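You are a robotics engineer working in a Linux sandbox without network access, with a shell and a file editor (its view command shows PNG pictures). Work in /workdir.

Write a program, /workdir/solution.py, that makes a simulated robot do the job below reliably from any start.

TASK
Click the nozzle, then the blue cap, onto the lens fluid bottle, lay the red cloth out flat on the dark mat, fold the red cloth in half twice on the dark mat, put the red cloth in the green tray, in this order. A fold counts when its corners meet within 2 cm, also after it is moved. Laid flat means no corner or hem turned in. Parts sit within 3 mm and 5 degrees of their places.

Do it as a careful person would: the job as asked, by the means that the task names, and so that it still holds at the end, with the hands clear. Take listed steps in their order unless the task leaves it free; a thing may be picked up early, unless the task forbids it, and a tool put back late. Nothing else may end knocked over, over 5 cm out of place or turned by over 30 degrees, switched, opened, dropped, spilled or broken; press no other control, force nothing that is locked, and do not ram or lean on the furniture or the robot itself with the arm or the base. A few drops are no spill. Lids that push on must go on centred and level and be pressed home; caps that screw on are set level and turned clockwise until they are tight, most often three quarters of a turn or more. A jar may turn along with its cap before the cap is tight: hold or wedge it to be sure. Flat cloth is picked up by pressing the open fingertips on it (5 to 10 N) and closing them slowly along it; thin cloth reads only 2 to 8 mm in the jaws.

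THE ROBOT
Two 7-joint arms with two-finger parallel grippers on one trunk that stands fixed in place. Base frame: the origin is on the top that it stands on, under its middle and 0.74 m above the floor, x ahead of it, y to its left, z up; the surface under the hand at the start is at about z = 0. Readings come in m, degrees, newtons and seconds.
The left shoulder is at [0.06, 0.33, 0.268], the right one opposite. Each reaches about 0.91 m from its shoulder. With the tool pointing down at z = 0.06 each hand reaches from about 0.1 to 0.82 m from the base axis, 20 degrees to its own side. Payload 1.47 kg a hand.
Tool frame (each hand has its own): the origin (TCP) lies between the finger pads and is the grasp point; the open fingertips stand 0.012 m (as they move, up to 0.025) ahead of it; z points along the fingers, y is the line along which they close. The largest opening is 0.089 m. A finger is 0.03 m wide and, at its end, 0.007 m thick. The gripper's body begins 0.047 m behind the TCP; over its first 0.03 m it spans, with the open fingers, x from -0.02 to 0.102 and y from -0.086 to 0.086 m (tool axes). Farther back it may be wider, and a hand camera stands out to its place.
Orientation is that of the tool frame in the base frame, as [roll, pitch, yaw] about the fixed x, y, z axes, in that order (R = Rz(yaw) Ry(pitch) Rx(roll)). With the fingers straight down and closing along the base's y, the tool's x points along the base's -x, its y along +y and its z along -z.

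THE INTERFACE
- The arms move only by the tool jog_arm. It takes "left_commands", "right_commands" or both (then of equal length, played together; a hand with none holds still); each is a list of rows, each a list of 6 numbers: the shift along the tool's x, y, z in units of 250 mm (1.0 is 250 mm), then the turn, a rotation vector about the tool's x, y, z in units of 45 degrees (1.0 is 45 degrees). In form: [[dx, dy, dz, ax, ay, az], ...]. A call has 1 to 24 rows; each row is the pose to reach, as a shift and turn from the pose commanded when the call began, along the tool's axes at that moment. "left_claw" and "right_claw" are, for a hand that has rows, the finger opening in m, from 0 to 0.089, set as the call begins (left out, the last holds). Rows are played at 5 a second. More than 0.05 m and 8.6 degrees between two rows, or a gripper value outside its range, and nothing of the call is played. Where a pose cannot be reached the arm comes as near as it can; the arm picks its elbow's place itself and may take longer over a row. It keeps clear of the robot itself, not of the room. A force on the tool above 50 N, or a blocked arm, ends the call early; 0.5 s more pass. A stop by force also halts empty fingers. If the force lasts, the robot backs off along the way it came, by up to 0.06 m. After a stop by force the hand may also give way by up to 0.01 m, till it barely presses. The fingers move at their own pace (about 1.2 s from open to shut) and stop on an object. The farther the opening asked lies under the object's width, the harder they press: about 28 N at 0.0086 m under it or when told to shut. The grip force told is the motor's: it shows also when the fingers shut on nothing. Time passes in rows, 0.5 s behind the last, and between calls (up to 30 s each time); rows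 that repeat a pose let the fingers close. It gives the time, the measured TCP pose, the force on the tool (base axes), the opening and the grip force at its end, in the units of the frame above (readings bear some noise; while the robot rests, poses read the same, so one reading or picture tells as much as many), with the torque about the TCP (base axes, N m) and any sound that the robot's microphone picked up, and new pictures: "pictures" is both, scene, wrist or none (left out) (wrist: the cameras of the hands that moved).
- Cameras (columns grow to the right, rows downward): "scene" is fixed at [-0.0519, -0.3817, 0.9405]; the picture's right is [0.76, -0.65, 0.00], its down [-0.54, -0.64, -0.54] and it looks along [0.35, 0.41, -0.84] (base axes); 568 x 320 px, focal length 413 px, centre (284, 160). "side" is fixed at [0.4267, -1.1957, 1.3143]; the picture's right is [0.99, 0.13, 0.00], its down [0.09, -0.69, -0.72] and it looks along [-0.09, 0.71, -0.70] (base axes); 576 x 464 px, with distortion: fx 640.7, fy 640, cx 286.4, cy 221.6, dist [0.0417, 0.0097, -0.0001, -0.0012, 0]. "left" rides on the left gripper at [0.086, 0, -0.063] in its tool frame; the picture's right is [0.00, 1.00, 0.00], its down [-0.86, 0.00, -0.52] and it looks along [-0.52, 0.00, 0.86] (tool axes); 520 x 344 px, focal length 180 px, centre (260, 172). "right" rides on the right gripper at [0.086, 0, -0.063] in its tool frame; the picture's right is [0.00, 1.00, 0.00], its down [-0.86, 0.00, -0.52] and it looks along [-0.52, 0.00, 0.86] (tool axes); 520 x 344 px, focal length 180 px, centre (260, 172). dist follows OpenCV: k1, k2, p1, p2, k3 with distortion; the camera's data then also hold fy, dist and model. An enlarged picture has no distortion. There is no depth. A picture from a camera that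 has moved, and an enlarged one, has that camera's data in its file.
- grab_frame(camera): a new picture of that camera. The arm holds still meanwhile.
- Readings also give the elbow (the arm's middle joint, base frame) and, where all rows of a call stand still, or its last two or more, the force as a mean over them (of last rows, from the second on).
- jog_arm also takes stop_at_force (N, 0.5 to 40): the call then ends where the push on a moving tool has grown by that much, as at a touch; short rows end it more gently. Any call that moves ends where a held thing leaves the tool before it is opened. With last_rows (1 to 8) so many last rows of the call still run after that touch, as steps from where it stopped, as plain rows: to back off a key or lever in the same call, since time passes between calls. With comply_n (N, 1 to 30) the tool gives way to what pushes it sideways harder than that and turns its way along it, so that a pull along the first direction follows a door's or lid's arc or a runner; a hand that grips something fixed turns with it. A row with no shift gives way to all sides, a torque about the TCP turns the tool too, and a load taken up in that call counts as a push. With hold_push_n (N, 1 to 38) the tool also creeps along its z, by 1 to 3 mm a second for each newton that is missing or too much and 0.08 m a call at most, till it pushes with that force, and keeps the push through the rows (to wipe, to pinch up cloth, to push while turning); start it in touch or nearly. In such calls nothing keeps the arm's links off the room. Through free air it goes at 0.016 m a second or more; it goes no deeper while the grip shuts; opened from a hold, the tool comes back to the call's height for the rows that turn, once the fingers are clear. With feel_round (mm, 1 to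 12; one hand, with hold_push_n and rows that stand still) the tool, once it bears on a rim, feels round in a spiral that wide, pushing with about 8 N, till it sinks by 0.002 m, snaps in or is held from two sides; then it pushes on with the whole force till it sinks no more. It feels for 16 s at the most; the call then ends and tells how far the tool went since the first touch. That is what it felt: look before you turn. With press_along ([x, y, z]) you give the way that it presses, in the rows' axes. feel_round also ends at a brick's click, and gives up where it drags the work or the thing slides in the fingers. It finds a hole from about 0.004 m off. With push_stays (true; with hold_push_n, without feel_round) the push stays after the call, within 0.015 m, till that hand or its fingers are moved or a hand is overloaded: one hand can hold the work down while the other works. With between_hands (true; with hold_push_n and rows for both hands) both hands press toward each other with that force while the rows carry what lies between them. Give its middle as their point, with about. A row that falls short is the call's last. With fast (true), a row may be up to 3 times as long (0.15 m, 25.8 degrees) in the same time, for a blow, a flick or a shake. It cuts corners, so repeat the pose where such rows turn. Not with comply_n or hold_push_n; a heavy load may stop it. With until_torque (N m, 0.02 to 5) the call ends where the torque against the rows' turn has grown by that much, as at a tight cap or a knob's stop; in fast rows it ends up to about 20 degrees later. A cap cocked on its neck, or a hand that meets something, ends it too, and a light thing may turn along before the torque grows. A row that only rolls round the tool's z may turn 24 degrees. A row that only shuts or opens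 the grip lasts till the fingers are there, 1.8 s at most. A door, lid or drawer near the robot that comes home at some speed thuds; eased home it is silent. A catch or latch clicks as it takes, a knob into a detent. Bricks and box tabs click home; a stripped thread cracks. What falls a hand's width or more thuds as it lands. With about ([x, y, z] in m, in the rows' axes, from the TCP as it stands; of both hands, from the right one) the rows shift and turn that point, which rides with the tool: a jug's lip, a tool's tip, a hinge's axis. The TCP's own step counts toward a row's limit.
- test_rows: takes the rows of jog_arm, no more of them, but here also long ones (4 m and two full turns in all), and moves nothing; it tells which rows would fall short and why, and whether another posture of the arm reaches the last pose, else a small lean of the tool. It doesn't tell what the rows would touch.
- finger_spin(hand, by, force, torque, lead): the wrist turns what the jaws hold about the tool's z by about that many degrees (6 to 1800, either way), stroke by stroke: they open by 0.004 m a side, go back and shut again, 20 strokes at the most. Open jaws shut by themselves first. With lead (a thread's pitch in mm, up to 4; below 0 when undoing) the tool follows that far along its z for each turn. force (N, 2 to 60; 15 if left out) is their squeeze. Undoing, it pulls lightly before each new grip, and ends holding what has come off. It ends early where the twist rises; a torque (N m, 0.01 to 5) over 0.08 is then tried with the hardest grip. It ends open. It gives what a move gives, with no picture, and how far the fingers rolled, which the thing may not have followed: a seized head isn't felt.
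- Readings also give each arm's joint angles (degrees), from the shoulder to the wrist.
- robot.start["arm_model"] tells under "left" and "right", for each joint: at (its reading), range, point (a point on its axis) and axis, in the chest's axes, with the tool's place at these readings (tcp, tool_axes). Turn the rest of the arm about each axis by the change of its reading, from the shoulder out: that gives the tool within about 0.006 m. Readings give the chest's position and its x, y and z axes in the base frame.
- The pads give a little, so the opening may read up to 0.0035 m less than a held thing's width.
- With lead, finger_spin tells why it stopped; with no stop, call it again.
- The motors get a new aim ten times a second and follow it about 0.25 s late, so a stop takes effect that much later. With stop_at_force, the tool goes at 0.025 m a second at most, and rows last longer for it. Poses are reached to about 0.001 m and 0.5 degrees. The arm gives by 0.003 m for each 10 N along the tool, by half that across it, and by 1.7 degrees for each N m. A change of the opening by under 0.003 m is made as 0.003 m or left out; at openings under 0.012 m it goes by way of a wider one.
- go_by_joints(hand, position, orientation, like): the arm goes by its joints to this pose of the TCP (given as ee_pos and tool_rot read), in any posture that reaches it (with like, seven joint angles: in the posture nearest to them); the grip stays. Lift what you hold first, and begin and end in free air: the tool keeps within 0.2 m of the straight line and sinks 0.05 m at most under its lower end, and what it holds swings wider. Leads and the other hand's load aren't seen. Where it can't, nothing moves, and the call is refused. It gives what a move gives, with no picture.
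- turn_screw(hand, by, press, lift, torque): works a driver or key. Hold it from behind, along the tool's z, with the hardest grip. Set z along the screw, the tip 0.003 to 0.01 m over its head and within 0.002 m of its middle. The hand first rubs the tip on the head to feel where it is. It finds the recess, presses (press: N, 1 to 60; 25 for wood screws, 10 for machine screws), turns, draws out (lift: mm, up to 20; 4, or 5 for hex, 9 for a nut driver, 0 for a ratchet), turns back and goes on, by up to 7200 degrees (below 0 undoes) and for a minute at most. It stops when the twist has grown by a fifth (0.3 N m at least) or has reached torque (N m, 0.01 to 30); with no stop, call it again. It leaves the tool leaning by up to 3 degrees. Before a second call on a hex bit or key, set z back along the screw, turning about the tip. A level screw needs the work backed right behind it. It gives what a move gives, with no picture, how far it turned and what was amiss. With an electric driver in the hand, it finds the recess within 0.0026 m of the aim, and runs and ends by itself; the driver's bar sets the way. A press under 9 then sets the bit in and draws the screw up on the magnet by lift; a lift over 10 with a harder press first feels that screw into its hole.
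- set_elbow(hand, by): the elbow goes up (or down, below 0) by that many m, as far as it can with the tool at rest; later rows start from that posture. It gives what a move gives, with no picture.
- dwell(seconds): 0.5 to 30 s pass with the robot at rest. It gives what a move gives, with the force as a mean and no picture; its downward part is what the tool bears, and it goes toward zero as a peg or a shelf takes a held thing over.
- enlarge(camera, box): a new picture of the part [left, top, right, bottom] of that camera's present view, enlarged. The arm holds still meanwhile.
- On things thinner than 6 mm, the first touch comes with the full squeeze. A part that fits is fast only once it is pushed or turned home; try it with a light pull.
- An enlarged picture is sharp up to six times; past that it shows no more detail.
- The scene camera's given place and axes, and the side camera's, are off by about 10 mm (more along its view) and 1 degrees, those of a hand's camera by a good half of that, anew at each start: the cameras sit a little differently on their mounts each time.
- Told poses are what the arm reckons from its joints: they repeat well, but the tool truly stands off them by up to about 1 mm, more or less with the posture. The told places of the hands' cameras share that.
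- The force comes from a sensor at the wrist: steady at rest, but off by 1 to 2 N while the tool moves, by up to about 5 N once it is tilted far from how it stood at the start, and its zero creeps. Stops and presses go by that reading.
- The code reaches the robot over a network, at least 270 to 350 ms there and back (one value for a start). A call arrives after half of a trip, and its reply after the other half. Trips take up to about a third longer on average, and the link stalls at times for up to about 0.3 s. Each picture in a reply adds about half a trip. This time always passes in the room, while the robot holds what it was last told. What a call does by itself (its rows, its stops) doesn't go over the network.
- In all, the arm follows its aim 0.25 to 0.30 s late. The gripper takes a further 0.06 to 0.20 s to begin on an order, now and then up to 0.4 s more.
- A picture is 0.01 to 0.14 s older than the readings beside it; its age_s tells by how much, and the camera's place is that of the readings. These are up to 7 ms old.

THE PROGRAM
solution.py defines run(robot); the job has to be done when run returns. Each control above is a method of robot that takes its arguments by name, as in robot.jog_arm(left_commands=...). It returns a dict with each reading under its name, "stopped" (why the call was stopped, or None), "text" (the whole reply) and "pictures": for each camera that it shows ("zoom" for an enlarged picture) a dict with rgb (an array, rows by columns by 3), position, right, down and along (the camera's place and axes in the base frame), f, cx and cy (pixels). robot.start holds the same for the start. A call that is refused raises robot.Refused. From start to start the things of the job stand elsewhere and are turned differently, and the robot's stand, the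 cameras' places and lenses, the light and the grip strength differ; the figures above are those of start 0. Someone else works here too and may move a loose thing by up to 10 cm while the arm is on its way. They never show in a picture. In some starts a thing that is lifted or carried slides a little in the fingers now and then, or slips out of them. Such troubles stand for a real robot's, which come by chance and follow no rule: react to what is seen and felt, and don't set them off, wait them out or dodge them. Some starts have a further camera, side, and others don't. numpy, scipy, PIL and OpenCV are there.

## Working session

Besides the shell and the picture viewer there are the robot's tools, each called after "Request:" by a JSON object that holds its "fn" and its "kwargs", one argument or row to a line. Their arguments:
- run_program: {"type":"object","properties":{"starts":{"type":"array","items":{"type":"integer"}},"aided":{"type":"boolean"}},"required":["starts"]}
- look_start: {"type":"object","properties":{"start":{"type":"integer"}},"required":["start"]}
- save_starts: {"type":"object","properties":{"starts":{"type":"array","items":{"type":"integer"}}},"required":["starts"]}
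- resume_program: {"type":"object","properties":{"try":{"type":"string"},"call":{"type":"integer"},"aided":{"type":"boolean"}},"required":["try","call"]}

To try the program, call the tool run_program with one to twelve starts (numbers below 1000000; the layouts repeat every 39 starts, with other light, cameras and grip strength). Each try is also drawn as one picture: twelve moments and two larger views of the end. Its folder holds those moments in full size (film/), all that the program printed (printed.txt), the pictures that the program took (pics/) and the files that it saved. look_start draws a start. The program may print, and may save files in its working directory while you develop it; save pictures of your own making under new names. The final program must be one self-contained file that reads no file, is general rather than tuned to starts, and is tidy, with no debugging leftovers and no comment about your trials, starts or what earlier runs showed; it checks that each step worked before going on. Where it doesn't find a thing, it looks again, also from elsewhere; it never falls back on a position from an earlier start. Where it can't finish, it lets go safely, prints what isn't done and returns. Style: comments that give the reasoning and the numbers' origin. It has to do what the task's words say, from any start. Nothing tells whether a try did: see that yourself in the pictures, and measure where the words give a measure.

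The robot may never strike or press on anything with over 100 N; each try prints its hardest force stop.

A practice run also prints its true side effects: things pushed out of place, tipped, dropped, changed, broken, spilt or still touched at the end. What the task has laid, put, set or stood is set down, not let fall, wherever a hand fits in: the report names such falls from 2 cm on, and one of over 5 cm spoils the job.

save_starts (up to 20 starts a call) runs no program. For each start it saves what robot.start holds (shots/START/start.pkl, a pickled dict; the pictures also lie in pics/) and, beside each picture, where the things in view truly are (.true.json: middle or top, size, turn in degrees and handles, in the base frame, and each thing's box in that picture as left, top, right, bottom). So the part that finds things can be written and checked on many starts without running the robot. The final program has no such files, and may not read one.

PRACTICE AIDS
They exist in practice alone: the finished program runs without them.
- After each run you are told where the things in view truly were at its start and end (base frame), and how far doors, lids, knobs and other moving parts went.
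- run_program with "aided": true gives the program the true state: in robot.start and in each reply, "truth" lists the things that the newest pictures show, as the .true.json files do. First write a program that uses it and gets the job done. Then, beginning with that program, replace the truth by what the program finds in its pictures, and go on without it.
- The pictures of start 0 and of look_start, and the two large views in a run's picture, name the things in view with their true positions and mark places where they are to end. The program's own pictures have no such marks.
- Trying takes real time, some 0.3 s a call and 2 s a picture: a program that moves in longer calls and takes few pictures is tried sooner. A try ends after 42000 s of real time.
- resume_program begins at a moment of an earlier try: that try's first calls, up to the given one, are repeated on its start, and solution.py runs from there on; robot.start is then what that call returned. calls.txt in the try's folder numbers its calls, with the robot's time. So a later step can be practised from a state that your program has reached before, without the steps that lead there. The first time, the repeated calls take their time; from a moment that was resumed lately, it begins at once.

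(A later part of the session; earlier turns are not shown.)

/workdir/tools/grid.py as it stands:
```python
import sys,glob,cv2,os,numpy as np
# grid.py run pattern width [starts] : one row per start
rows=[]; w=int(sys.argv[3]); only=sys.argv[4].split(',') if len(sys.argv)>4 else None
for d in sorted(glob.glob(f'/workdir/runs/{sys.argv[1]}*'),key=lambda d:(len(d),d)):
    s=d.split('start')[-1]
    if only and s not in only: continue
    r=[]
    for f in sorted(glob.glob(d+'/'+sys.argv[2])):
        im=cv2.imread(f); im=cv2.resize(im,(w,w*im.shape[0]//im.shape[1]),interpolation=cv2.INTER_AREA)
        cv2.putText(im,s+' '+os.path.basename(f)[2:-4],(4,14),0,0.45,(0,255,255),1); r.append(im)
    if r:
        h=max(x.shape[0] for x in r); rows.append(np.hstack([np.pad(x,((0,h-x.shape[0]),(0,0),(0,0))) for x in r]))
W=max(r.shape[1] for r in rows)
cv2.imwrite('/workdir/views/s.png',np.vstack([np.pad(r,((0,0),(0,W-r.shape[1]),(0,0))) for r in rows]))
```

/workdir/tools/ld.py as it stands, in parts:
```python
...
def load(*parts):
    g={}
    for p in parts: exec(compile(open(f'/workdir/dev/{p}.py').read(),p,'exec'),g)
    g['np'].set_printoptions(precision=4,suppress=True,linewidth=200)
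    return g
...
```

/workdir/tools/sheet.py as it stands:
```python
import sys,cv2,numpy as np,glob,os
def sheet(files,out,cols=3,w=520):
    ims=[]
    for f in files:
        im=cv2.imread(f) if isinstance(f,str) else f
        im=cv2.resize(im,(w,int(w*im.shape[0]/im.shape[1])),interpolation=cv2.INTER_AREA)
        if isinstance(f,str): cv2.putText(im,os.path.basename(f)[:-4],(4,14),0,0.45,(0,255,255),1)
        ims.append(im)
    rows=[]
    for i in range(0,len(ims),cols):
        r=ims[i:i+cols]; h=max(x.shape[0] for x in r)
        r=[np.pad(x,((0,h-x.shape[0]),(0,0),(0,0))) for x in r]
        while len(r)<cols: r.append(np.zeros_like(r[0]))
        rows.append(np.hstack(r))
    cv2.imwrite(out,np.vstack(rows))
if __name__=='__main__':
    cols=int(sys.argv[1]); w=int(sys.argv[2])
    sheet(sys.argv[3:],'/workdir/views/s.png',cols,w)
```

```bash
cd /workdir && python3 tools/grid.py 012 'v_*' 200 1,2,3,4,6 && cp views/s.png views/a.png && python3 tools/grid.py 012 'v_*' 200 7,9,16,19,21 && for s in 1 2 3 4 6 7 9 16 19 21; do echo == $s; grep -E "^(PARAM|PINCH|TAUT|LOST|FLAT)" runs/012_start$s/log.txt | sed 's/np.float64//g' | cut -c1-150; done
```

```text
== 1
PARAM 9
PINCH right F 9 true 3 ang 98 z0 0.0246 (0.0041, 1.5) (0.0019, 28.1) (0.0019, 28.4)
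PINCH left F 9 true 1 ang 83 z0 0.0561 (0.0055, 0.1) (0.0, 22.5) (0.0, 22.3)
PINCH right F 9 true None ang 74 z0 0.0248 (0.0067, 6.0) (0.0067, 6.2) (0.0024, 28.1)
PINCH left F 9 true 0 ang 86 z0 0.0257 (0.0041, 2.6) (0.0029, 27.3) (0.0029, 27.5)
PINCH right F 9 true 3 ang 46 z0 0.0242 (0.0043, 0.0) (0.0024, 27.6) (0.0019, 27.8)
TAUT 0.221 way 1 mode 1 [('left', 0.0029, 0, 0.026), ('right', 0.0019, 3, 0.039)]
PINCH left F 9 true 1 ang 94 z0 0.0252 (0.0055, 2.9) (0.0055, 2.9) (0.0019, 27.8)
PINCH right F 9 true 2 ang 84 z0 0.0241 (0.0036, 3.2) (0.0036, 4.0) (0.0019, 28.2)
TAUT 0.271 way -1 mode 0 [('left', 0.0019, 1, 0.023), ('right', 0.0019, 2, 0.033)]
PINCH left F 9 true 0 ang 96 z0 0.0253 (0.0043, 0.1) (0.0019, 27.4) (0.0019, 28.1)
PINCH right F 9 true 3 ang 71 z0 0.0242 (0.0103, 17.8) (0.0091, 28.1) (0.0089, 27.8)
TAUT 0.258 way 1 mode 2 [('left', 0.0019, 0, 0.021), ('right', 0.0089, 3, 0.027)]
PINCH left F 9 true 1 ang 102 z0 0.0253 (0.0048, 0.1) (0.0024, 28.2) (0.0024, 28.1)
PINCH right F 9 true 2 ang 112 z0 0.0246 (0.0048, 0.0) (0.0019, 27.9) (0.0019, 28.2)
TAUT 0.261 way -1 mode 2 [('left', 0.0024, 1, 0.019), ('right', 0.0019, 2, 0.031)]
PINCH left F 9 true 0 ang 96 z0 0.0250 (0.0043, 1.8) (0.0019, 27.7) (0.0019, 27.8)
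PINCH right F 9 true 3 ang 72 z0 0.0242 (0.0055, 1.9) (0.0019, 28.4) (0.0019, 27.8)
TAUT 0.251 way 1 mode 1 [('left', 0.0019, 0, 0.02), ('right', 0.0019, 3, 0.035)]
== 2
PARAM 6
PINCH right F 6 true 3 ang 89 z0 0.0249 (0.0055, 0.8) (0.0021, 27.2) (0.0021, 27.4)
PINCH left F 6 true 0 ang 45 z0 0.0254 (0.0051, 0.1) (0.0025, 27.8) (0.0025, 27.7)
PINCH right F 6 true None ang 96 z0 0.0252 (0.0051, 5.1) (0.0051, 4.9) (0.0047, 4.1)
TAUT 0.205 way -1 mode 2 [('left', 0.0025, 0, 0.05), ('right', 0.0021, 3, 0.029)]
PINCH left F 6 true 1 ang 108 z0 0.0247 (0.0104, 16.6) (0.0097, 27.8) (0.0091, 27.9)
PINCH right F 6 true 2 ang 86 z0 0.0250 (0.0047, 0.0) (0.0021, 27.9) (0.0021, 28.2)
TAUT 0.228 way 1 mode 1 [('left', 0.0021, 1, 0.02), ('right', 0.0021, 2, 0.02)]
PINCH left F 6 true 0 ang 96 z0 0.0244 (0.0055, 0.9) (0.0021, 28.0) (0.0021, 28.3)
PINCH right F 6 true 3 ang 103 z0 0.0251 (0.0032, 1.8) (0.0021, 28.2) (0.0021, 27.9)
TAUT 0.295 way -1 mode 2 [('left', 0.0021, 0, 0.019), ('right', 0.0021, 3, 0.02)]
PINCH left F 6 true 0 ang 97 z0 0.0603 (0.0065, 0.1) (0.0, 21.5) (0.0, 21.3)
PINCH right F 6 true 1 ang 104 z0 0.0251 (0.004, 1.7) (0.0021, 28.2) (0.0021, 28.3)
FLAT at call 130
== 3
PARAM 6
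PINCH right F 6 true 3 ang 95 z0 0.0252 (0.0068, 4.4) (0.0068, 4.5) (0.0019, 27.9)
PINCH left F 6 true 2 ang 88 z0 0.0262 (0.003, 0.9) (0.0, 23.0) (0.0, 23.1)
PINCH right F 6 true None ang 86 z0 0.0256 (0.0072, 14.4) (0.0072, 14.5) (0.0015, 28.4)
PINCH left F 6 true 2 ang 89 z0 0.0252 (0.0034, 3.1) (0.0034, 2.3) (0.0019, 28.4)
PINCH left F 6 true 2 ang 117 z0 0.0253 (0.0065, 12.4) (0.0061, 11.6) (0.003, 27.8)
PINCH right F 6 true 3 ang 59 z0 0.0258 (0.0076, 10.8) (0.0076, 11.1) (0.0053, 4.6)
TAUT 0.177 way 1 mode 0 [('left', 0.003, 2, 0.038), ('right', 0.0027, 3, 0.036)]
PINCH left F 6 true 2 ang 62 z0 0.0264 (0.0072, 13.8) (0.0072, 13.8) (0.0034, 3.9)
PINCH right F 6 true 3 ang 117 z0 0.0258 (0.0076, 8.9) (0.0076, 8.8) (0.0065, 6.1)
TAUT 0.151 way 1 mode 2 [('left', 0.0042, 2, 0.06), ('right', 0.0019, 3, 0.03)]
PINCH left F 6 true 2 ang 29 z0 0.0253 (0.0103, 17.7) (0.0087, 27.9) (0.003, 28.1)
PINCH right F 6 true 3 ang 149 z0 0.0252 (0.0122, 19.6) (0.0122, 19.5) (0.0122, 18.8)
TAUT 0.184 way 1 mode 2 [('left', 0.003, 2, 0.054), ('right', 0.0118, 3, 0.023)]
PINCH left F 6 true 2 ang 45 z0 0.0252 (0.0061, 0.7) (0.0027, 27.8) (0.0027, 28.1)
PINCH right F 6 true 3 ang 84 z0 0.0252 (0.0034, 3.9) (0.0034, 3.0) (0.0019, 28.4)
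TAUT 0.221 way 1 mode 1 [('left', 0.0027, 2, 0.053), ('right', 0.0019, 3, 0.021)]
== 4
PARAM 6
PINCH right F 6 true 3 ang 94 z0 0.0258 (0.0055, 0.5) (0.0, 18.7) (0.0, 18.5)
PINCH right F 6 true 3 ang 94 z0 0.0256 (0.0047, 0.3) (0.0, 22.8) (0.0, 22.6)
PINCH right F 6 true 3 ang 94 z0 0.0263 (0.0055, 2.5) (0.0021, 27.9) (0.0021, 27.8)
PINCH left F 6 true 0 ang 105 z0 0.0263 (0.0065, 2.7) (0.0021, 24.6) (0.0021, 25.1)
PINCH right F 6 true None ang 58 z0 0.0247 (0.0084, 11.5) (0.0029, 27.9) (0.0029, 28.3)
TAUT 0.236 way 1 mode 2 [('left', 0.0021, 0, 0.087), ('right', 0.0029, 3, 0.027)]
PINCH left F 6 true 1 ang 111 z0 0.0250 (0.0055, 0.0) (0.0015, 27.8) (0.0015, 27.5)
PINCH right F 6 true 2 ang 89 z0 0.0250 (0.0044, 1.4) (0.0015, 27.6) (0.0015, 27.5)
TAUT 0.272 way -1 mode 1 [('left', 0.0015, 1, 0.022), ('right', 0.0015, 2, 0.032)]
PINCH left F 6 true 1 ang 81 z0 0.0643 (0.0055, 0.0) (0.0, 19.9) (0.0, 19.8)
PINCH right F 6 true 0 ang 100 z0 0.0252 (0.0061, 0.4) (0.0, 22.6) (0.0, 22.6)
PINCH left F 6 true 0 ang 101 z0 0.0247 (0.0051, 1.5) (0.0021, 28.5) (0.0021, 27.8)
PINCH right F 6 true None ang 97 z0 0.0253 (0.0032, 0.1) (0.0021, 27.8) (0.0021, 27.7)
TAUT 0.349 way 1 mode 2 [('left', 0.0021, 0, 0.019), ('right', 0.0021, 2, 0.007)]
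== 6
PARAM 6
PINCH right F 6 true 3 ang 94 z0 0.0249 (0.0056, 0.1) (0.0, 18.7) (0.0, 18.7)
PINCH right F 6 true 2 ang 85 z0 0.0247 (0.0032, 0.6) (0.002, 27.8) (0.002, 28.4)
PINCH left F 6 true 0 ang 87 z0 0.0250 (0.0052, 0.0) (0.002, 28.0) (0.002, 27.8)
PINCH right F 6 true 2 ang 75 z0 0.0239 (0.0056, 0.1) (0.002, 28.7) (0.002, 28.3)
TAUT 0.380 way 1 mode 0 [('left', 0.002, 0, 0.02), ('right', 0.002, 2, 0.016)]
PINCH left F 6 true 1 ang 97 z0 0.0254 (0.004, 2.0) (0.002, 28.3) (0.002, 27.8)
PINCH right F 6 true 2 ang 80 z0 0.0238 (0.0056, 0.1) (0.002, 28.0) (0.002, 28.1)
TAUT 0.276 way -1 mode 0 [('left', 0.002, 1, 0.021), ('right', 0.002, 2, 0.023)]
PINCH left F 6 true 1 ang 112 z0 0.0253 (0.0084, 15.6) (0.0084, 15.1) (0.0016, 28.0)
PINCH right F 6 true 0 ang 103 z0 0.0244 (0.0032, 1.7) (0.0016, 28.0) (0.0016, 27.8)
TAUT 0.267 way 1 mode 2 [('left', 0.0016, 1, 0.032), ('right', 0.0016, 0, 0.031)]
PINCH left F 6 true 2 ang 83 z0 0.0257 (0.0056, 0.1) (0.002, 27.7) (0.002, 28.5)
PINCH right F 6 true 3 ang 92 z0 0.0242 (0.0036, 2.3) (0.002, 27.6) (0.002, 27.8)
TAUT 0.277 way -1 mode 0 [('left', 0.002, 2, 0.023), ('right', 0.002, 3, 0.019)]
PINCH left F 6 true 1 ang 89 z0 0.0252 (0.0052, 6.9) (0.002, 27.1) (0.002, 27.3)
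PINCH right F 6 true 0 ang 95 z0 0.0244 (0.0048, 0.1) (0.002, 27.7) (0.002, 27.5)
TAUT 0.273 way 1 mode 2 [('left', 0.002, 1, 0.026), ('right', 0.002, 0, 0.019)]
== 7
PARAM 9
PINCH right F 9 true 2 ang 92 z0 0.0255 (0.0065, 3.9) (0.0065, 3.8) (0.0029, 27.8)
PINCH left F 9 true 0 ang 84 z0 0.0250 (0.0057, 1.4) (0.0021, 27.9) (0.0021, 27.9)
PINCH right F 9 true 2 ang 96 z0 0.0248 (0.0036, 6.2) (0.0036, 6.1) (0.0031, 5.8)
TAUT 0.344 way 1 mode 1 [('left', 0.0021, 0, 0.024), ('right', 0.0031, 2, 0.024)]
PINCH left F 9 true 0 ang 65 z0 0.0253 (0.0047, 0.1) (0.0021, 27.6) (0.0021, 28.1)
PINCH right F 9 true 1 ang 105 z0 0.0246 (0.0039, 2.1) (0.0021, 28.4) (0.0021, 28.3)
TAUT 0.238 way -1 mode 2 [('left', 0.0021, 0, 0.047), ('right', 0.0021, 1, 0.017)]
PINCH left F 9 true 2 ang 85 z0 0.0252 (0.0057, 3.1) (0.0057, 3.0) (0.0021, 28.0)
PINCH right F 9 true 1 ang 93 z0 0.0250 (0.0047, 0.0) (0.0021, 27.2) (0.0021, 27.5)
TAUT 0.259 way 1 mode 2 [('left', 0.0021, 2, 0.022), ('right', 0.0021, 1, 0.022)]
PINCH left F 9 true 2 ang 107 z0 0.0253 (0.006, 2.1) (0.0021, 27.4) (0.0021, 28.6)
PINCH right F 9 true 1 ang 156 z0 0.0247 (0.0052, 4.4) (0.0057, 4.4) (0.0021, 27.4)
TAUT 0.255 way 1 mode 0 [('left', 0.0021, 2, 0.02), ('right', 0.0021, 1, 0.065)]
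PINCH left F 9 true 2 ang 109 z0 0.0251 (0.0031, 3.4) (0.0031, 3.2) (0.0031, 3.3)
PINCH right F 9 true 1 ang 97 z0 0.0248 (0.0057, 1.1) (0.0016, 27.5) (0.0016, 27.6)
TAUT 0.276 way 1 mode 2 [('left', 0.0031, 2, 0.017), ('right', 0.0016, 1, 0.051)]
PINCH left F 9 true 3 ang 91 z0 0.0252 (0.0039, 2.3) (0.0021, 28.0) (0.0021, 27.6)
PINCH right F 9 true None ang 82 z0 0.0257 (0.0039, 6.5) (0.0039, 6.6) (0.0029, 4.1)
TAUT 0.342 way 1 mode 1 [('left', 0.0021, 3, 0.021), ('right', 0.0029, 1, 0.023)]
== 9
PARAM 9
PINCH right F 9 true 3 ang 95 z0 0.0247 (0.0045, 1.8) (0.002, 28.3) (0.002, 28.0)
PINCH left F 9 true 1 ang 86 z0 0.0256 (0.0053, 3.7) (0.0053, 3.6) (0.0025, 27.5)
PINCH right F 9 true 0 ang 77 z0 0.0274 (0.0047, 0.1) (0.0, 22.9) (0.0, 22.6)
PINCH left F 9 true 1 ang 97 z0 0.0260 (0.0055, 2.3) (0.0027, 28.4) (0.0027, 27.7)
PINCH right F 9 true 0 ang 88 z0 0.0295 (0.0047, 0.1) (0.0, 23.2) (0.0, 22.8)
PINCH left F 9 true 0 ang 88 z0 0.0250 (0.004, 0.0) (0.002, 27.5) (0.002, 28.3)
PINCH right F 9 true 3 ang 101 z0 0.0248 (0.0047, 3.2) (0.0047, 2.9) (0.0025, 28.0)
TAUT 0.258 way 1 mode 2 [('left', 0.002, 0, 0.021), ('right', 0.0025, 3, 0.021)]
PINCH left F 9 true 1 ang 90 z0 0.0248 (0.0053, 3.6) (0.0053, 3.5) (0.002, 28.2)
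PINCH right F 9 true 2 ang 92 z0 0.0247 (0.006, 1.3) (0.002, 27.0) (0.002, 26.5)
TAUT 0.275 way -1 mode 2 [('left', 0.002, 1, 0.023), ('right', 0.002, 2, 0.022)]
PINCH left F 9 true 1 ang 104 z0 0.0799 (0.0065, 0.1) (0.0, 20.6) (0.0, 20.9)
PINCH right F 9 true 2 ang 86 z0 0.0249 (0.0047, 1.4) (0.002, 27.9) (0.002, 28.4)
PINCH left F 9 true 0 ang 98 z0 0.0249 (0.0045, 1.4) (0.002, 27.9) (0.002, 28.3)
PINCH right F 9 true 3 ang 85 z0 0.0243 (0.0035, 1.2) (0.002, 27.7) (0.002, 27.6)
TAUT 0.283 way 1 mode 0 [('left', 0.002, 0, 0.02), ('right', 0.002, 3, 0.031)]
== 16
PARAM 6
PINCH right F 6 true 3 ang 94 z0 0.0252 (0.0056, 1.3) (0.0019, 28.1) (0.0019, 27.7)
PINCH left F 6 true 1 ang 99 z0 0.0270 (0.0059, 0.0) (0.0015, 26.4) (0.0015, 26.6)
PINCH right F 6 true 3 ang 105 z0 0.0236 (0.0043, 0.1) (0.0015, 27.6) (0.0015, 28.1)
TAUT 0.290 way 1 mode 0 [('left', 0.0015, 0, 0.026), ('right', 0.0015, 3, 0.011)]
PINCH left F 6 true 1 ang 94 z0 0.0250 (0.0056, 0.9) (0.0019, 27.7) (0.0019, 28.1)
PINCH right F 6 true 2 ang 91 z0 0.0250 (0.0047, 1.4) (0.0015, 27.9) (0.0015, 27.7)
TAUT 0.279 way -1 mode 2 [('left', 0.0019, 1, 0.021), ('right', 0.0015, 2, 0.014)]
PINCH left F 6 true 0 ang 103 z0 0.0249 (0.004, 0.0) (0.0019, 27.7) (0.0019, 28.0)
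PINCH right F 6 true 3 ang 86 z0 0.0249 (0.0031, 0.8) (0.0019, 27.9) (0.0019, 28.4)
TAUT 0.272 way 1 mode 0 [('left', 0.0019, 0, 0.02), ('right', 0.0019, 3, 0.032)]
PINCH left F 6 true 1 ang 94 z0 0.0251 (0.0047, 1.4) (0.0019, 27.5) (0.0019, 28.1)
PINCH right F 6 true 2 ang 92 z0 0.0253 (0.0047, 0.1) (0.0019, 28.1) (0.0019, 27.7)
TAUT 0.282 way -1 mode 2 [('left', 0.0019, 1, 0.021), ('right', 0.0019, 2, 0.012)]
PINCH left F 6 true 1 ang 92 z0 0.0251 (0.0031, 3.3) (0.0031, 3.4) (0.0025, 28.2)
PINCH right F 6 true 2 ang 110 z0 0.0249 (0.0056, 1.3) (0.0025, 27.4) (0.0025, 27.7)
TAUT 0.248 way -1 mode 0 [('left', 0.0025, 1, 0.021), ('right', 0.0025, 2, 0.023)]
PINCH left F 6 true 0 ang 105 z0 0.0249 (0.004, 1.1) (0.0019, 27.9) (0.0019, 28.1)
PINCH right F 6 true 3 ang 107 z0 0.0250 (0.0056, 0.1) (0.0015, 27.9) (0.0015, 28.0)
TAUT 0.289 way 1 mode 0 [('left', 0.0019, 0, 0.019), ('right', 0.0015, 3, 0.045)]
== 19
PARAM 6
PINCH right F 6 true 3 ang 90 z0 0.0250 (0.0053, 1.8) (0.0019, 28.3) (0.0019, 28.6)
PINCH left F 6 true 1 ang 98 z0 0.0260 (0.0053, 2.1) (0.0019, 27.8) (0.0019, 28.0)
PINCH right F 6 true None ang 87 z0 0.0251 (0.004, 9.8) (0.004, 10.0) (0.0036, 10.2)
TAUT 0.365 way 1 mode 0 [('left', 0.0019, 1, 0.019), ('right', 0.0036, 3, 0.022)]
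PINCH left F 6 true 0 ang 88 z0 0.0252 (0.0036, 2.1) (0.0019, 27.9) (0.0019, 27.5)
PINCH right F 6 true 3 ang 140 z0 0.0255 (0.01, 14.7) (0.0089, 24.7) (0.0032, 28.2)
TAUT 0.232 way -1 mode 1 [('left', 0.0019, 0, 0.026), ('right', 0.0032, 3, 0.015)]
PINCH left F 6 true 1 ang 104 z0 0.0252 (0.0053, 1.6) (0.0019, 27.7) (0.0019, 27.9)
PINCH right F 6 true 2 ang 86 z0 0.0252 (0.0096, 14.9) (0.0067, 21.6) (0.0067, 21.6)
TAUT 0.280 way 1 mode 0 [('left', 0.0019, 1, 0.022), ('right', 0.0067, 2, 0.023)]
PINCH left F 6 true 0 ang 99 z0 0.0255 (0.0036, 0.7) (0.0019, 27.7) (0.0019, 27.5)
PINCH right F 6 true 3 ang 78 z0 0.0248 (0.0048, 0.1) (0.0019, 27.3) (0.0019, 28.2)
TAUT 0.272 way -1 mode 2 [('left', 0.0019, 0, 0.022), ('right', 0.0019, 3, 0.03)]
PINCH left F 6 true 1 ang 102 z0 0.0252 (0.0053, 0.1) (0.0019, 27.9) (0.0019, 28.3)
PINCH right F 6 true 2 ang 97 z0 0.0251 (0.0056, 0.5) (0.0024, 27.8) (0.0024, 27.7)
TAUT 0.275 way 1 mode 2 [('left', 0.0019, 1, 0.022), ('right', 0.0024, 2, 0.021)]
PINCH left F 6 true 1 ang 101 z0 0.0253 (0.0053, 3.1) (0.0053, 2.8) (0.0019, 28.4)
PINCH right F 6 true 2 ang 102 z0 0.0253 (0.006, 0.1) (0.0024, 27.9) (0.0024, 27.7)
TAUT 0.276 way 1 mode 2 [('left', 0.0019, 1, 0.023), ('right', 0.0024, 2, 0.022)]
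== 21
PARAM 6
PINCH right F 6 true 3 ang 94 z0 0.0258 (0.006, 1.3) (0.0, 17.3) (0.0, 17.5)
PINCH right F 6 true 3 ang 96 z0 0.0250 (0.0064, 1.7) (0.002, 25.4) (0.002, 25.7)
PINCH left F 6 true None ang 84 z0 0.0257 (0.006, 1.1) (0.002, 27.7) (0.002, 27.5)
PINCH right F 6 true None ang 109 z0 0.0252 (0.0032, 9.9) (0.0032, 9.4) (0.0032, 9.6)
TAUT 0.289 way -1 mode 0 [('left', 0.002, 1, 0.048), ('right', 0.0032, 3, 0.013)]
PINCH left F 6 true 1 ang 103 z0 0.0252 (0.0052, 0.0) (0.0024, 27.4) (0.0024, 27.5)
PINCH right F 6 true 2 ang 92 z0 0.0251 (0.0072, 6.6) (0.0072, 6.4) (0.002, 27.7)
TAUT 0.258 way 1 mode 0 [('left', 0.0024, 1, 0.02), ('right', 0.002, 2, 0.044)]
PINCH left F 6 true 0 ang 90 z0 0.0248 (0.0052, 1.3) (0.002, 28.2) (0.002, 28.3)
PINCH right F 6 true 3 ang 165 z0 0.0239 (0.006, 0.1) (0.0, 16.8) (0.0, 17.6)
PINCH left F 6 true 0 ang 99 z0 0.0249 (0.0044, 0.1) (0.002, 27.8) (0.002, 27.9)
PINCH right F 6 true 3 ang 164 z0 0.0237 (0.0056, 0.1) (0.0, 18.8) (0.0, 18.8)
PINCH left F 6 true 0 ang 97 z0 0.0251 (0.0052, 0.1) (0.002, 28.3) (0.002, 27.8)
PINCH right F 6 true 3 ang 173 z0 0.0235 (0.0052, 0.5) (0.0, 21.7) (0.0, 22.6)
```

View /workdir/views/a.png

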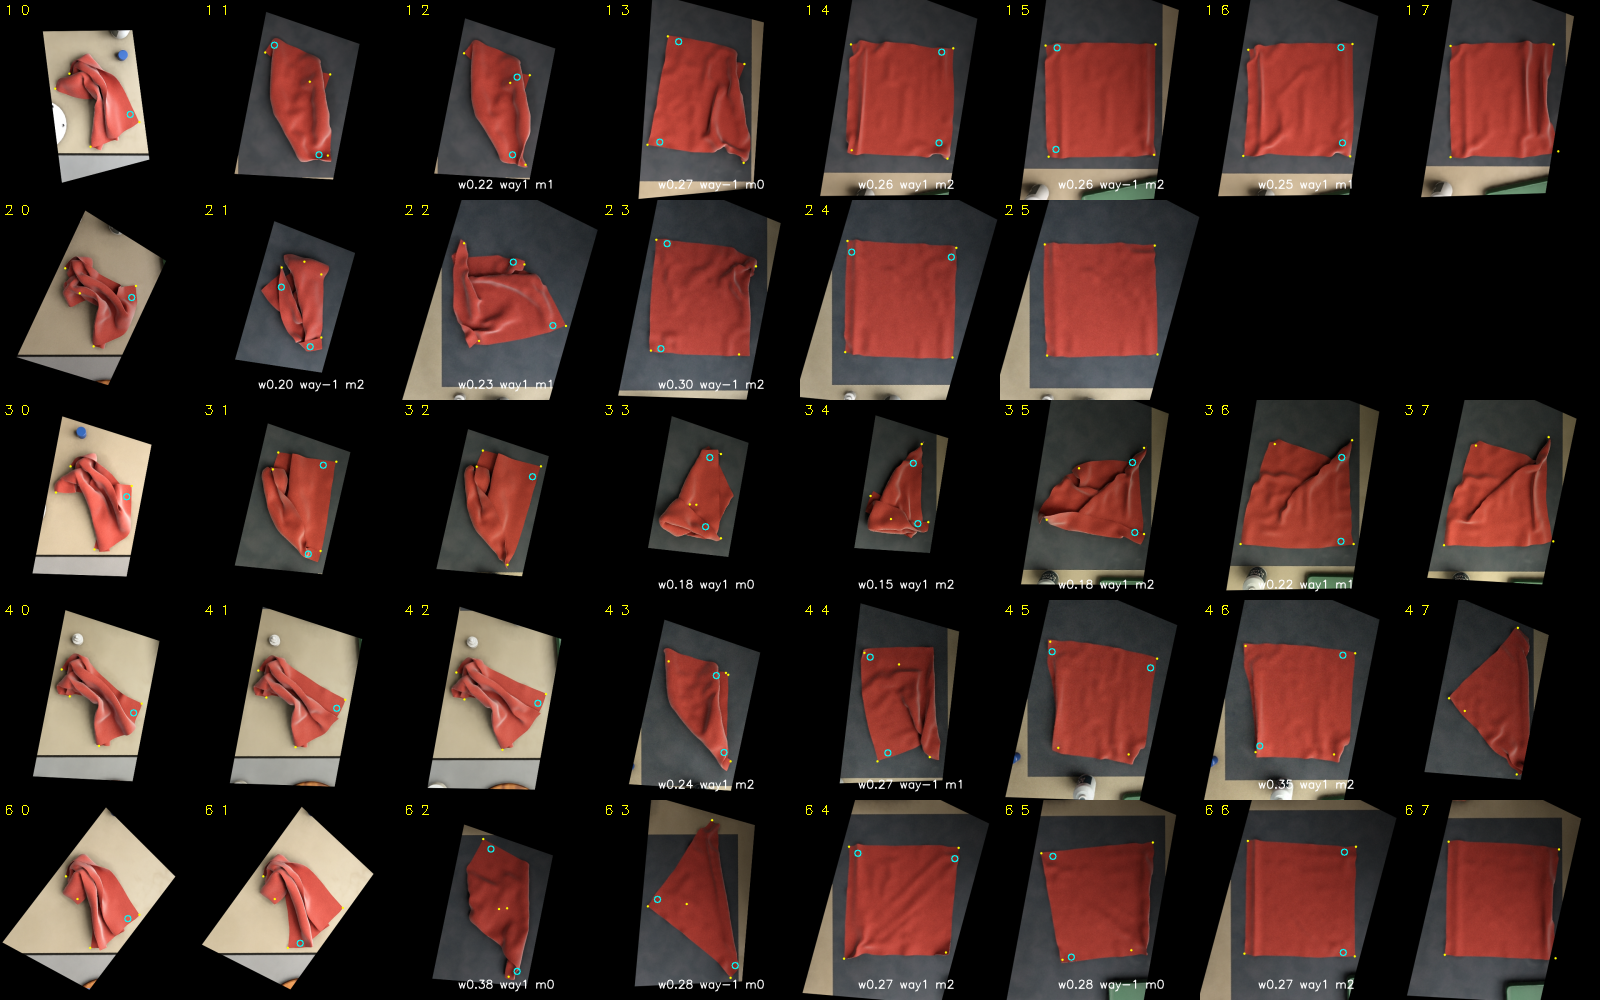

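View /workdir/views/s.png

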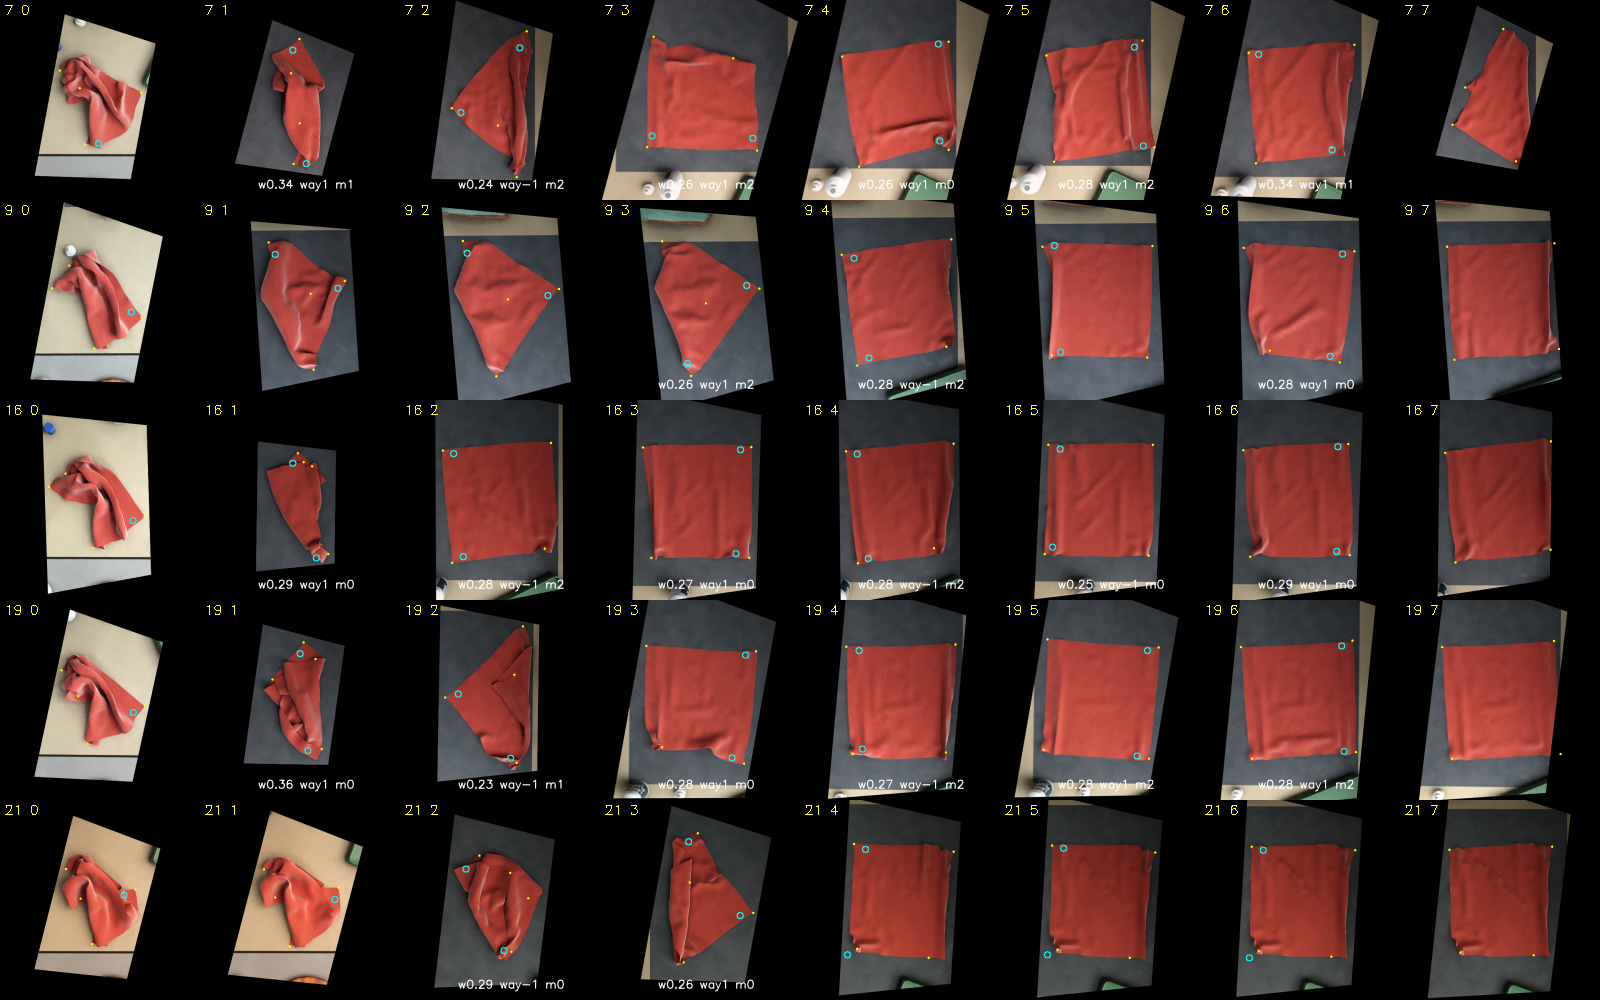

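```bash
cd /workdir && grep -B3 -E "z0 0.0[5-8]" runs/012_start{1,2,9}/log.txt | cut -c1-260 | head -20; python3 - <<'E'
import pickle,numpy as np
for s in (1,2,6,9,16,19):
    D=pickle.load(open(f'runs/012_start{s}/data.pkl','rb'))
    for d in D[2:]:
        C=np.array(d['truth']['own_corners']); 
        print(s,d['tag'],d['truth']['lies_open'],d['truth']['top_z'],[round(float(np.linalg.norm(C[i]-C[(i+1)%4])),3) for i in range(4)],C[:,2].round(3))
print(D[-1]['truth'])
E
tail -3 runs/012_start2/calls.txt; python3 -c "import mujoco" ; pip list 2>/dev/null | head -30
```

```text
runs/012_start1/log.txt-  #41 jog_arm t84.2 real108 {'hold_push_n': 9, 'left_claw': 0.0055} | l n2 [0.2267, 0.3251, 0.0547] F[-0.1, -0.4, 0.1] w0.0055 g0.1 
runs/012_start1/log.txt-  #42 jog_arm t85.7 real109 {'left_claw': 0.0} | l n1 [0.2268, 0.3254, 0.0548] F[-0.3, -0.4, 0.0] w0.0 g22.5 
runs/012_start1/log.txt-  #43 jog_arm t86.8 real110 {} | l n2 [0.2268, 0.3254, 0.0548] F[-0.2, -0.4, 0.1] w0.0 g22.3 left hand out of reach, approached as far as the arm can: row 1 (row 1: the arm would meet the robot's body; short by 0.006 m and 0.0 degrees)
runs/012_start1/log.txt:PINCH left F 9 true 1 ang 83 z0 0.0561 (0.0055, 0.1) (0.0, 22.5) (0.0, 22.3)
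--
runs/012_start2/log.txt-  #116 jog_arm t238.9 real444 {'hold_push_n': 6, 'left_claw': 0.0055} | l n2 [0.2323, 0.2272, 0.0589] F[0.1, 0.4, 0.0] w0.0065 g0.1 left hand out of reach, approached as far as the arm can: row 2 (row 2: the arm would meet the robot's b
runs/012_start2/log.txt-  #117 jog_arm t240.1 real444 {'left_claw': 0.0} | l n1 [0.2324, 0.2272, 0.059] F[0.0, 0.3, -0.1] w0.0 g21.5 stops so far: 2
runs/012_start2/log.txt-  #118 jog_arm t241.2 real445 {} | l n2 [0.2324, 0.2272, 0.059] F[0.0, 0.4, -0.1] w0.0 g21.3 left hand out of reach, approached as far as the arm can: row 1 (row 1: the arm would meet the robot's body; short by 0.009 m and 0.0 degrees) 
runs/012_start2/log.txt:PINCH left F 6 true 0 ang 97 z0 0.0603 (0.0065, 0.1) (0.0, 21.5) (0.0, 21.3)
--
runs/012_start9/log.txt-  #129 jog_arm t264.3 real470 {'hold_push_n': 9, 'left_claw': 0.0055} | l n2 [0.2547, 0.3713, 0.0769] F[0.0, -0.1, 0.2] w0.0065 g0.1 left hand out of reach, approached as far as the arm can: row 2 (row 2: the arm would meet the robot's 
runs/012_start9/log.txt-  #130 jog_arm t265.6 real470 {'left_claw': 0.0} | l n1 [0.2546, 0.3712, 0.0768] F[-0.1, -0.1, 0.2] w0.0 g20.6 stops so far: 1
runs/012_start9/log.txt-  #131 jog_arm t266.6 real471 {} | l n3 [0.2546, 0.3712, 0.0769] F[-0.2, -0.1, 0.3] w0.0 g20.9 left hand out of reach, approached as far as the arm can: row 1 (row 1: the arm would meet the robot's body; short by 0.013 m and 0.0 degrees
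runs/012_start9/log.txt:PINCH left F 9 true 1 ang 104 z0 0.0799 (0.0065, 0.1) (0.0, 20.6) (0.0, 20.9)
1 2 0.42 0.042 [0.18, 0.143, 0.217, 0.233] [0.001 0.005 0.001 0.005]
1 3 0.73 0.032 [0.212, 0.287, 0.254, 0.257] [0.001 0.004 0.004 0.001]
1 4 0.9 0.015 [0.266, 0.275, 0.25, 0.287] [0.001 0.001 0.001 0.001]
1 5 0.96 0.016 [0.286, 0.289, 0.274, 0.287] [0.001 0.001 0.001 0.01 ]
1 6 0.92 0.015 [0.271, 0.276, 0.278, 0.292] [0.001 0.001 0.001 0.001]
1 7 0.88 0.024 [0.268, 0.289, 0.28, 0.278] [0.001 0.001 0.001 0.005]
2 2 0.59 0.03 [0.166, 0.195, 0.229, 0.258] [0.023 0.029 0.001 0.003]
2 3 0.82 0.024 [0.268, 0.233, 0.229, 0.289] [0.001 0.004 0.001 0.011]
2 4 0.97 0.012 [0.284, 0.285, 0.279, 0.289] [0.001 0.001 0.001 0.001]
2 5 0.98 0.01 [0.286, 0.283, 0.287, 0.289] [0.001 0.001 0.001 0.004]
6 2 0.45 0.046 [0.187, 0.178, 0.178, 0.19] [0.001 0.001 0.001 0.001]
6 3 0.53 0.017 [0.279, 0.284, 0.223, 0.228] [0.001 0.005 0.001 0.001]
6 4 0.91 0.023 [0.285, 0.291, 0.266, 0.275] [0.001 0.001 0.001 0.023]
6 5 0.85 0.025 [0.286, 0.291, 0.283, 0.182] [0.001 0.001 0.004 0.02 ]
6 6 0.94 0.012 [0.285, 0.281, 0.293, 0.287] [0.001 0.001 0.001 0.001]
6 7 0.94 0.017 [0.283, 0.288, 0.294, 0.288] [0.001 0.002 0.001 0.002]
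9 2 0.6 0.029 [0.28, 0.192, 0.202, 0.279] [0.001 0.001 0.001 0.001]
9 3 0.61 0.029 [0.281, 0.197, 0.193, 0.288] [0.001 0.001 0.001 0.001]
9 4 0.89 0.03 [0.288, 0.291, 0.237, 0.279] [0.001 0.001 0.001 0.008]
9 5 0.87 0.03 [0.286, 0.283, 0.248, 0.29] [0.001 0.001 0.001 0.006]
9 6 0.85 0.03 [0.288, 0.276, 0.185, 0.292] [0.001 0.001 0.001 0.005]
9 7 0.88 0.027 [0.279, 0.295, 0.273, 0.275] [0.001 0.001 0.001 0.002]
16 2 0.94 0.019 [0.282, 0.293, 0.244, 0.275] [0.004 0.006 0.001 0.001]
16 3 0.9 0.02 [0.282, 0.288, 0.255, 0.288] [0.003 0.003 0.001 0.001]
16 4 0.87 0.021 [0.281, 0.293, 0.202, 0.277] [0.002 0.005 0.014 0.001]
16 5 0.92 0.013 [0.272, 0.284, 0.27, 0.288] [0.002 0.002 0.004 0.001]
16 6 0.91 0.024 [0.273, 0.278, 0.259, 0.289] [0.002 0.003 0.006 0.001]
16 7 0.89 0.019 [0.277, 0.286, 0.249, 0.282] [0.001 0.005 0.008 0.001]
19 2 0.54 0.032 [0.274, 0.128, 0.23, 0.253] [0.001 0.001 0.005 0.023]
19 3 0.85 0.028 [0.285, 0.294, 0.218, 0.267] [0.001 0.001 0.001 0.021]
19 4 0.9 0.027 [0.284, 0.282, 0.242, 0.279] [0.001 0.001 0.001 0.016]
19 5 0.96 0.014 [0.29, 0.29, 0.275, 0.287] [0.001 0.001 0.004 0.014]
19 6 0.95 0.014 [0.29, 0.29, 0.271, 0.292] [0.001 0.001 0.001 0.014]
19 7 0.98 0.015 [0.291, 0.294, 0.283, 0.291] [0.001 0.001 0.002 0.015]
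{'name': 'red cloth', 'centre': [0.478, 0.154, 0.002], 'corners': [[0.323, 0.294, 0.001], [0.349, 0.004, 0.015], [0.631, 0.016, 0.002], [0.614, 0.31, 0.001]], 'top_z': 0.015, 'own_corners': [[0.323, 0.294, 0.001], [0.614, 0.31, 0.001], [0.631, 0.016, 0.002], [0.349, 0.004, 0.015]], 'lies_open': 0.98}
128 261.3 s jog_arm
129 261.6 s grab_frame
130 262.1 s enlarge
```

```bash
cd /workdir && python3 tools/sheet.py 3 520 runs/012_start1/v_{4,5,6}.png runs/012_start16/v_{3,5}.png runs/012_start19/v_5.png
```

```text
(no output)
```

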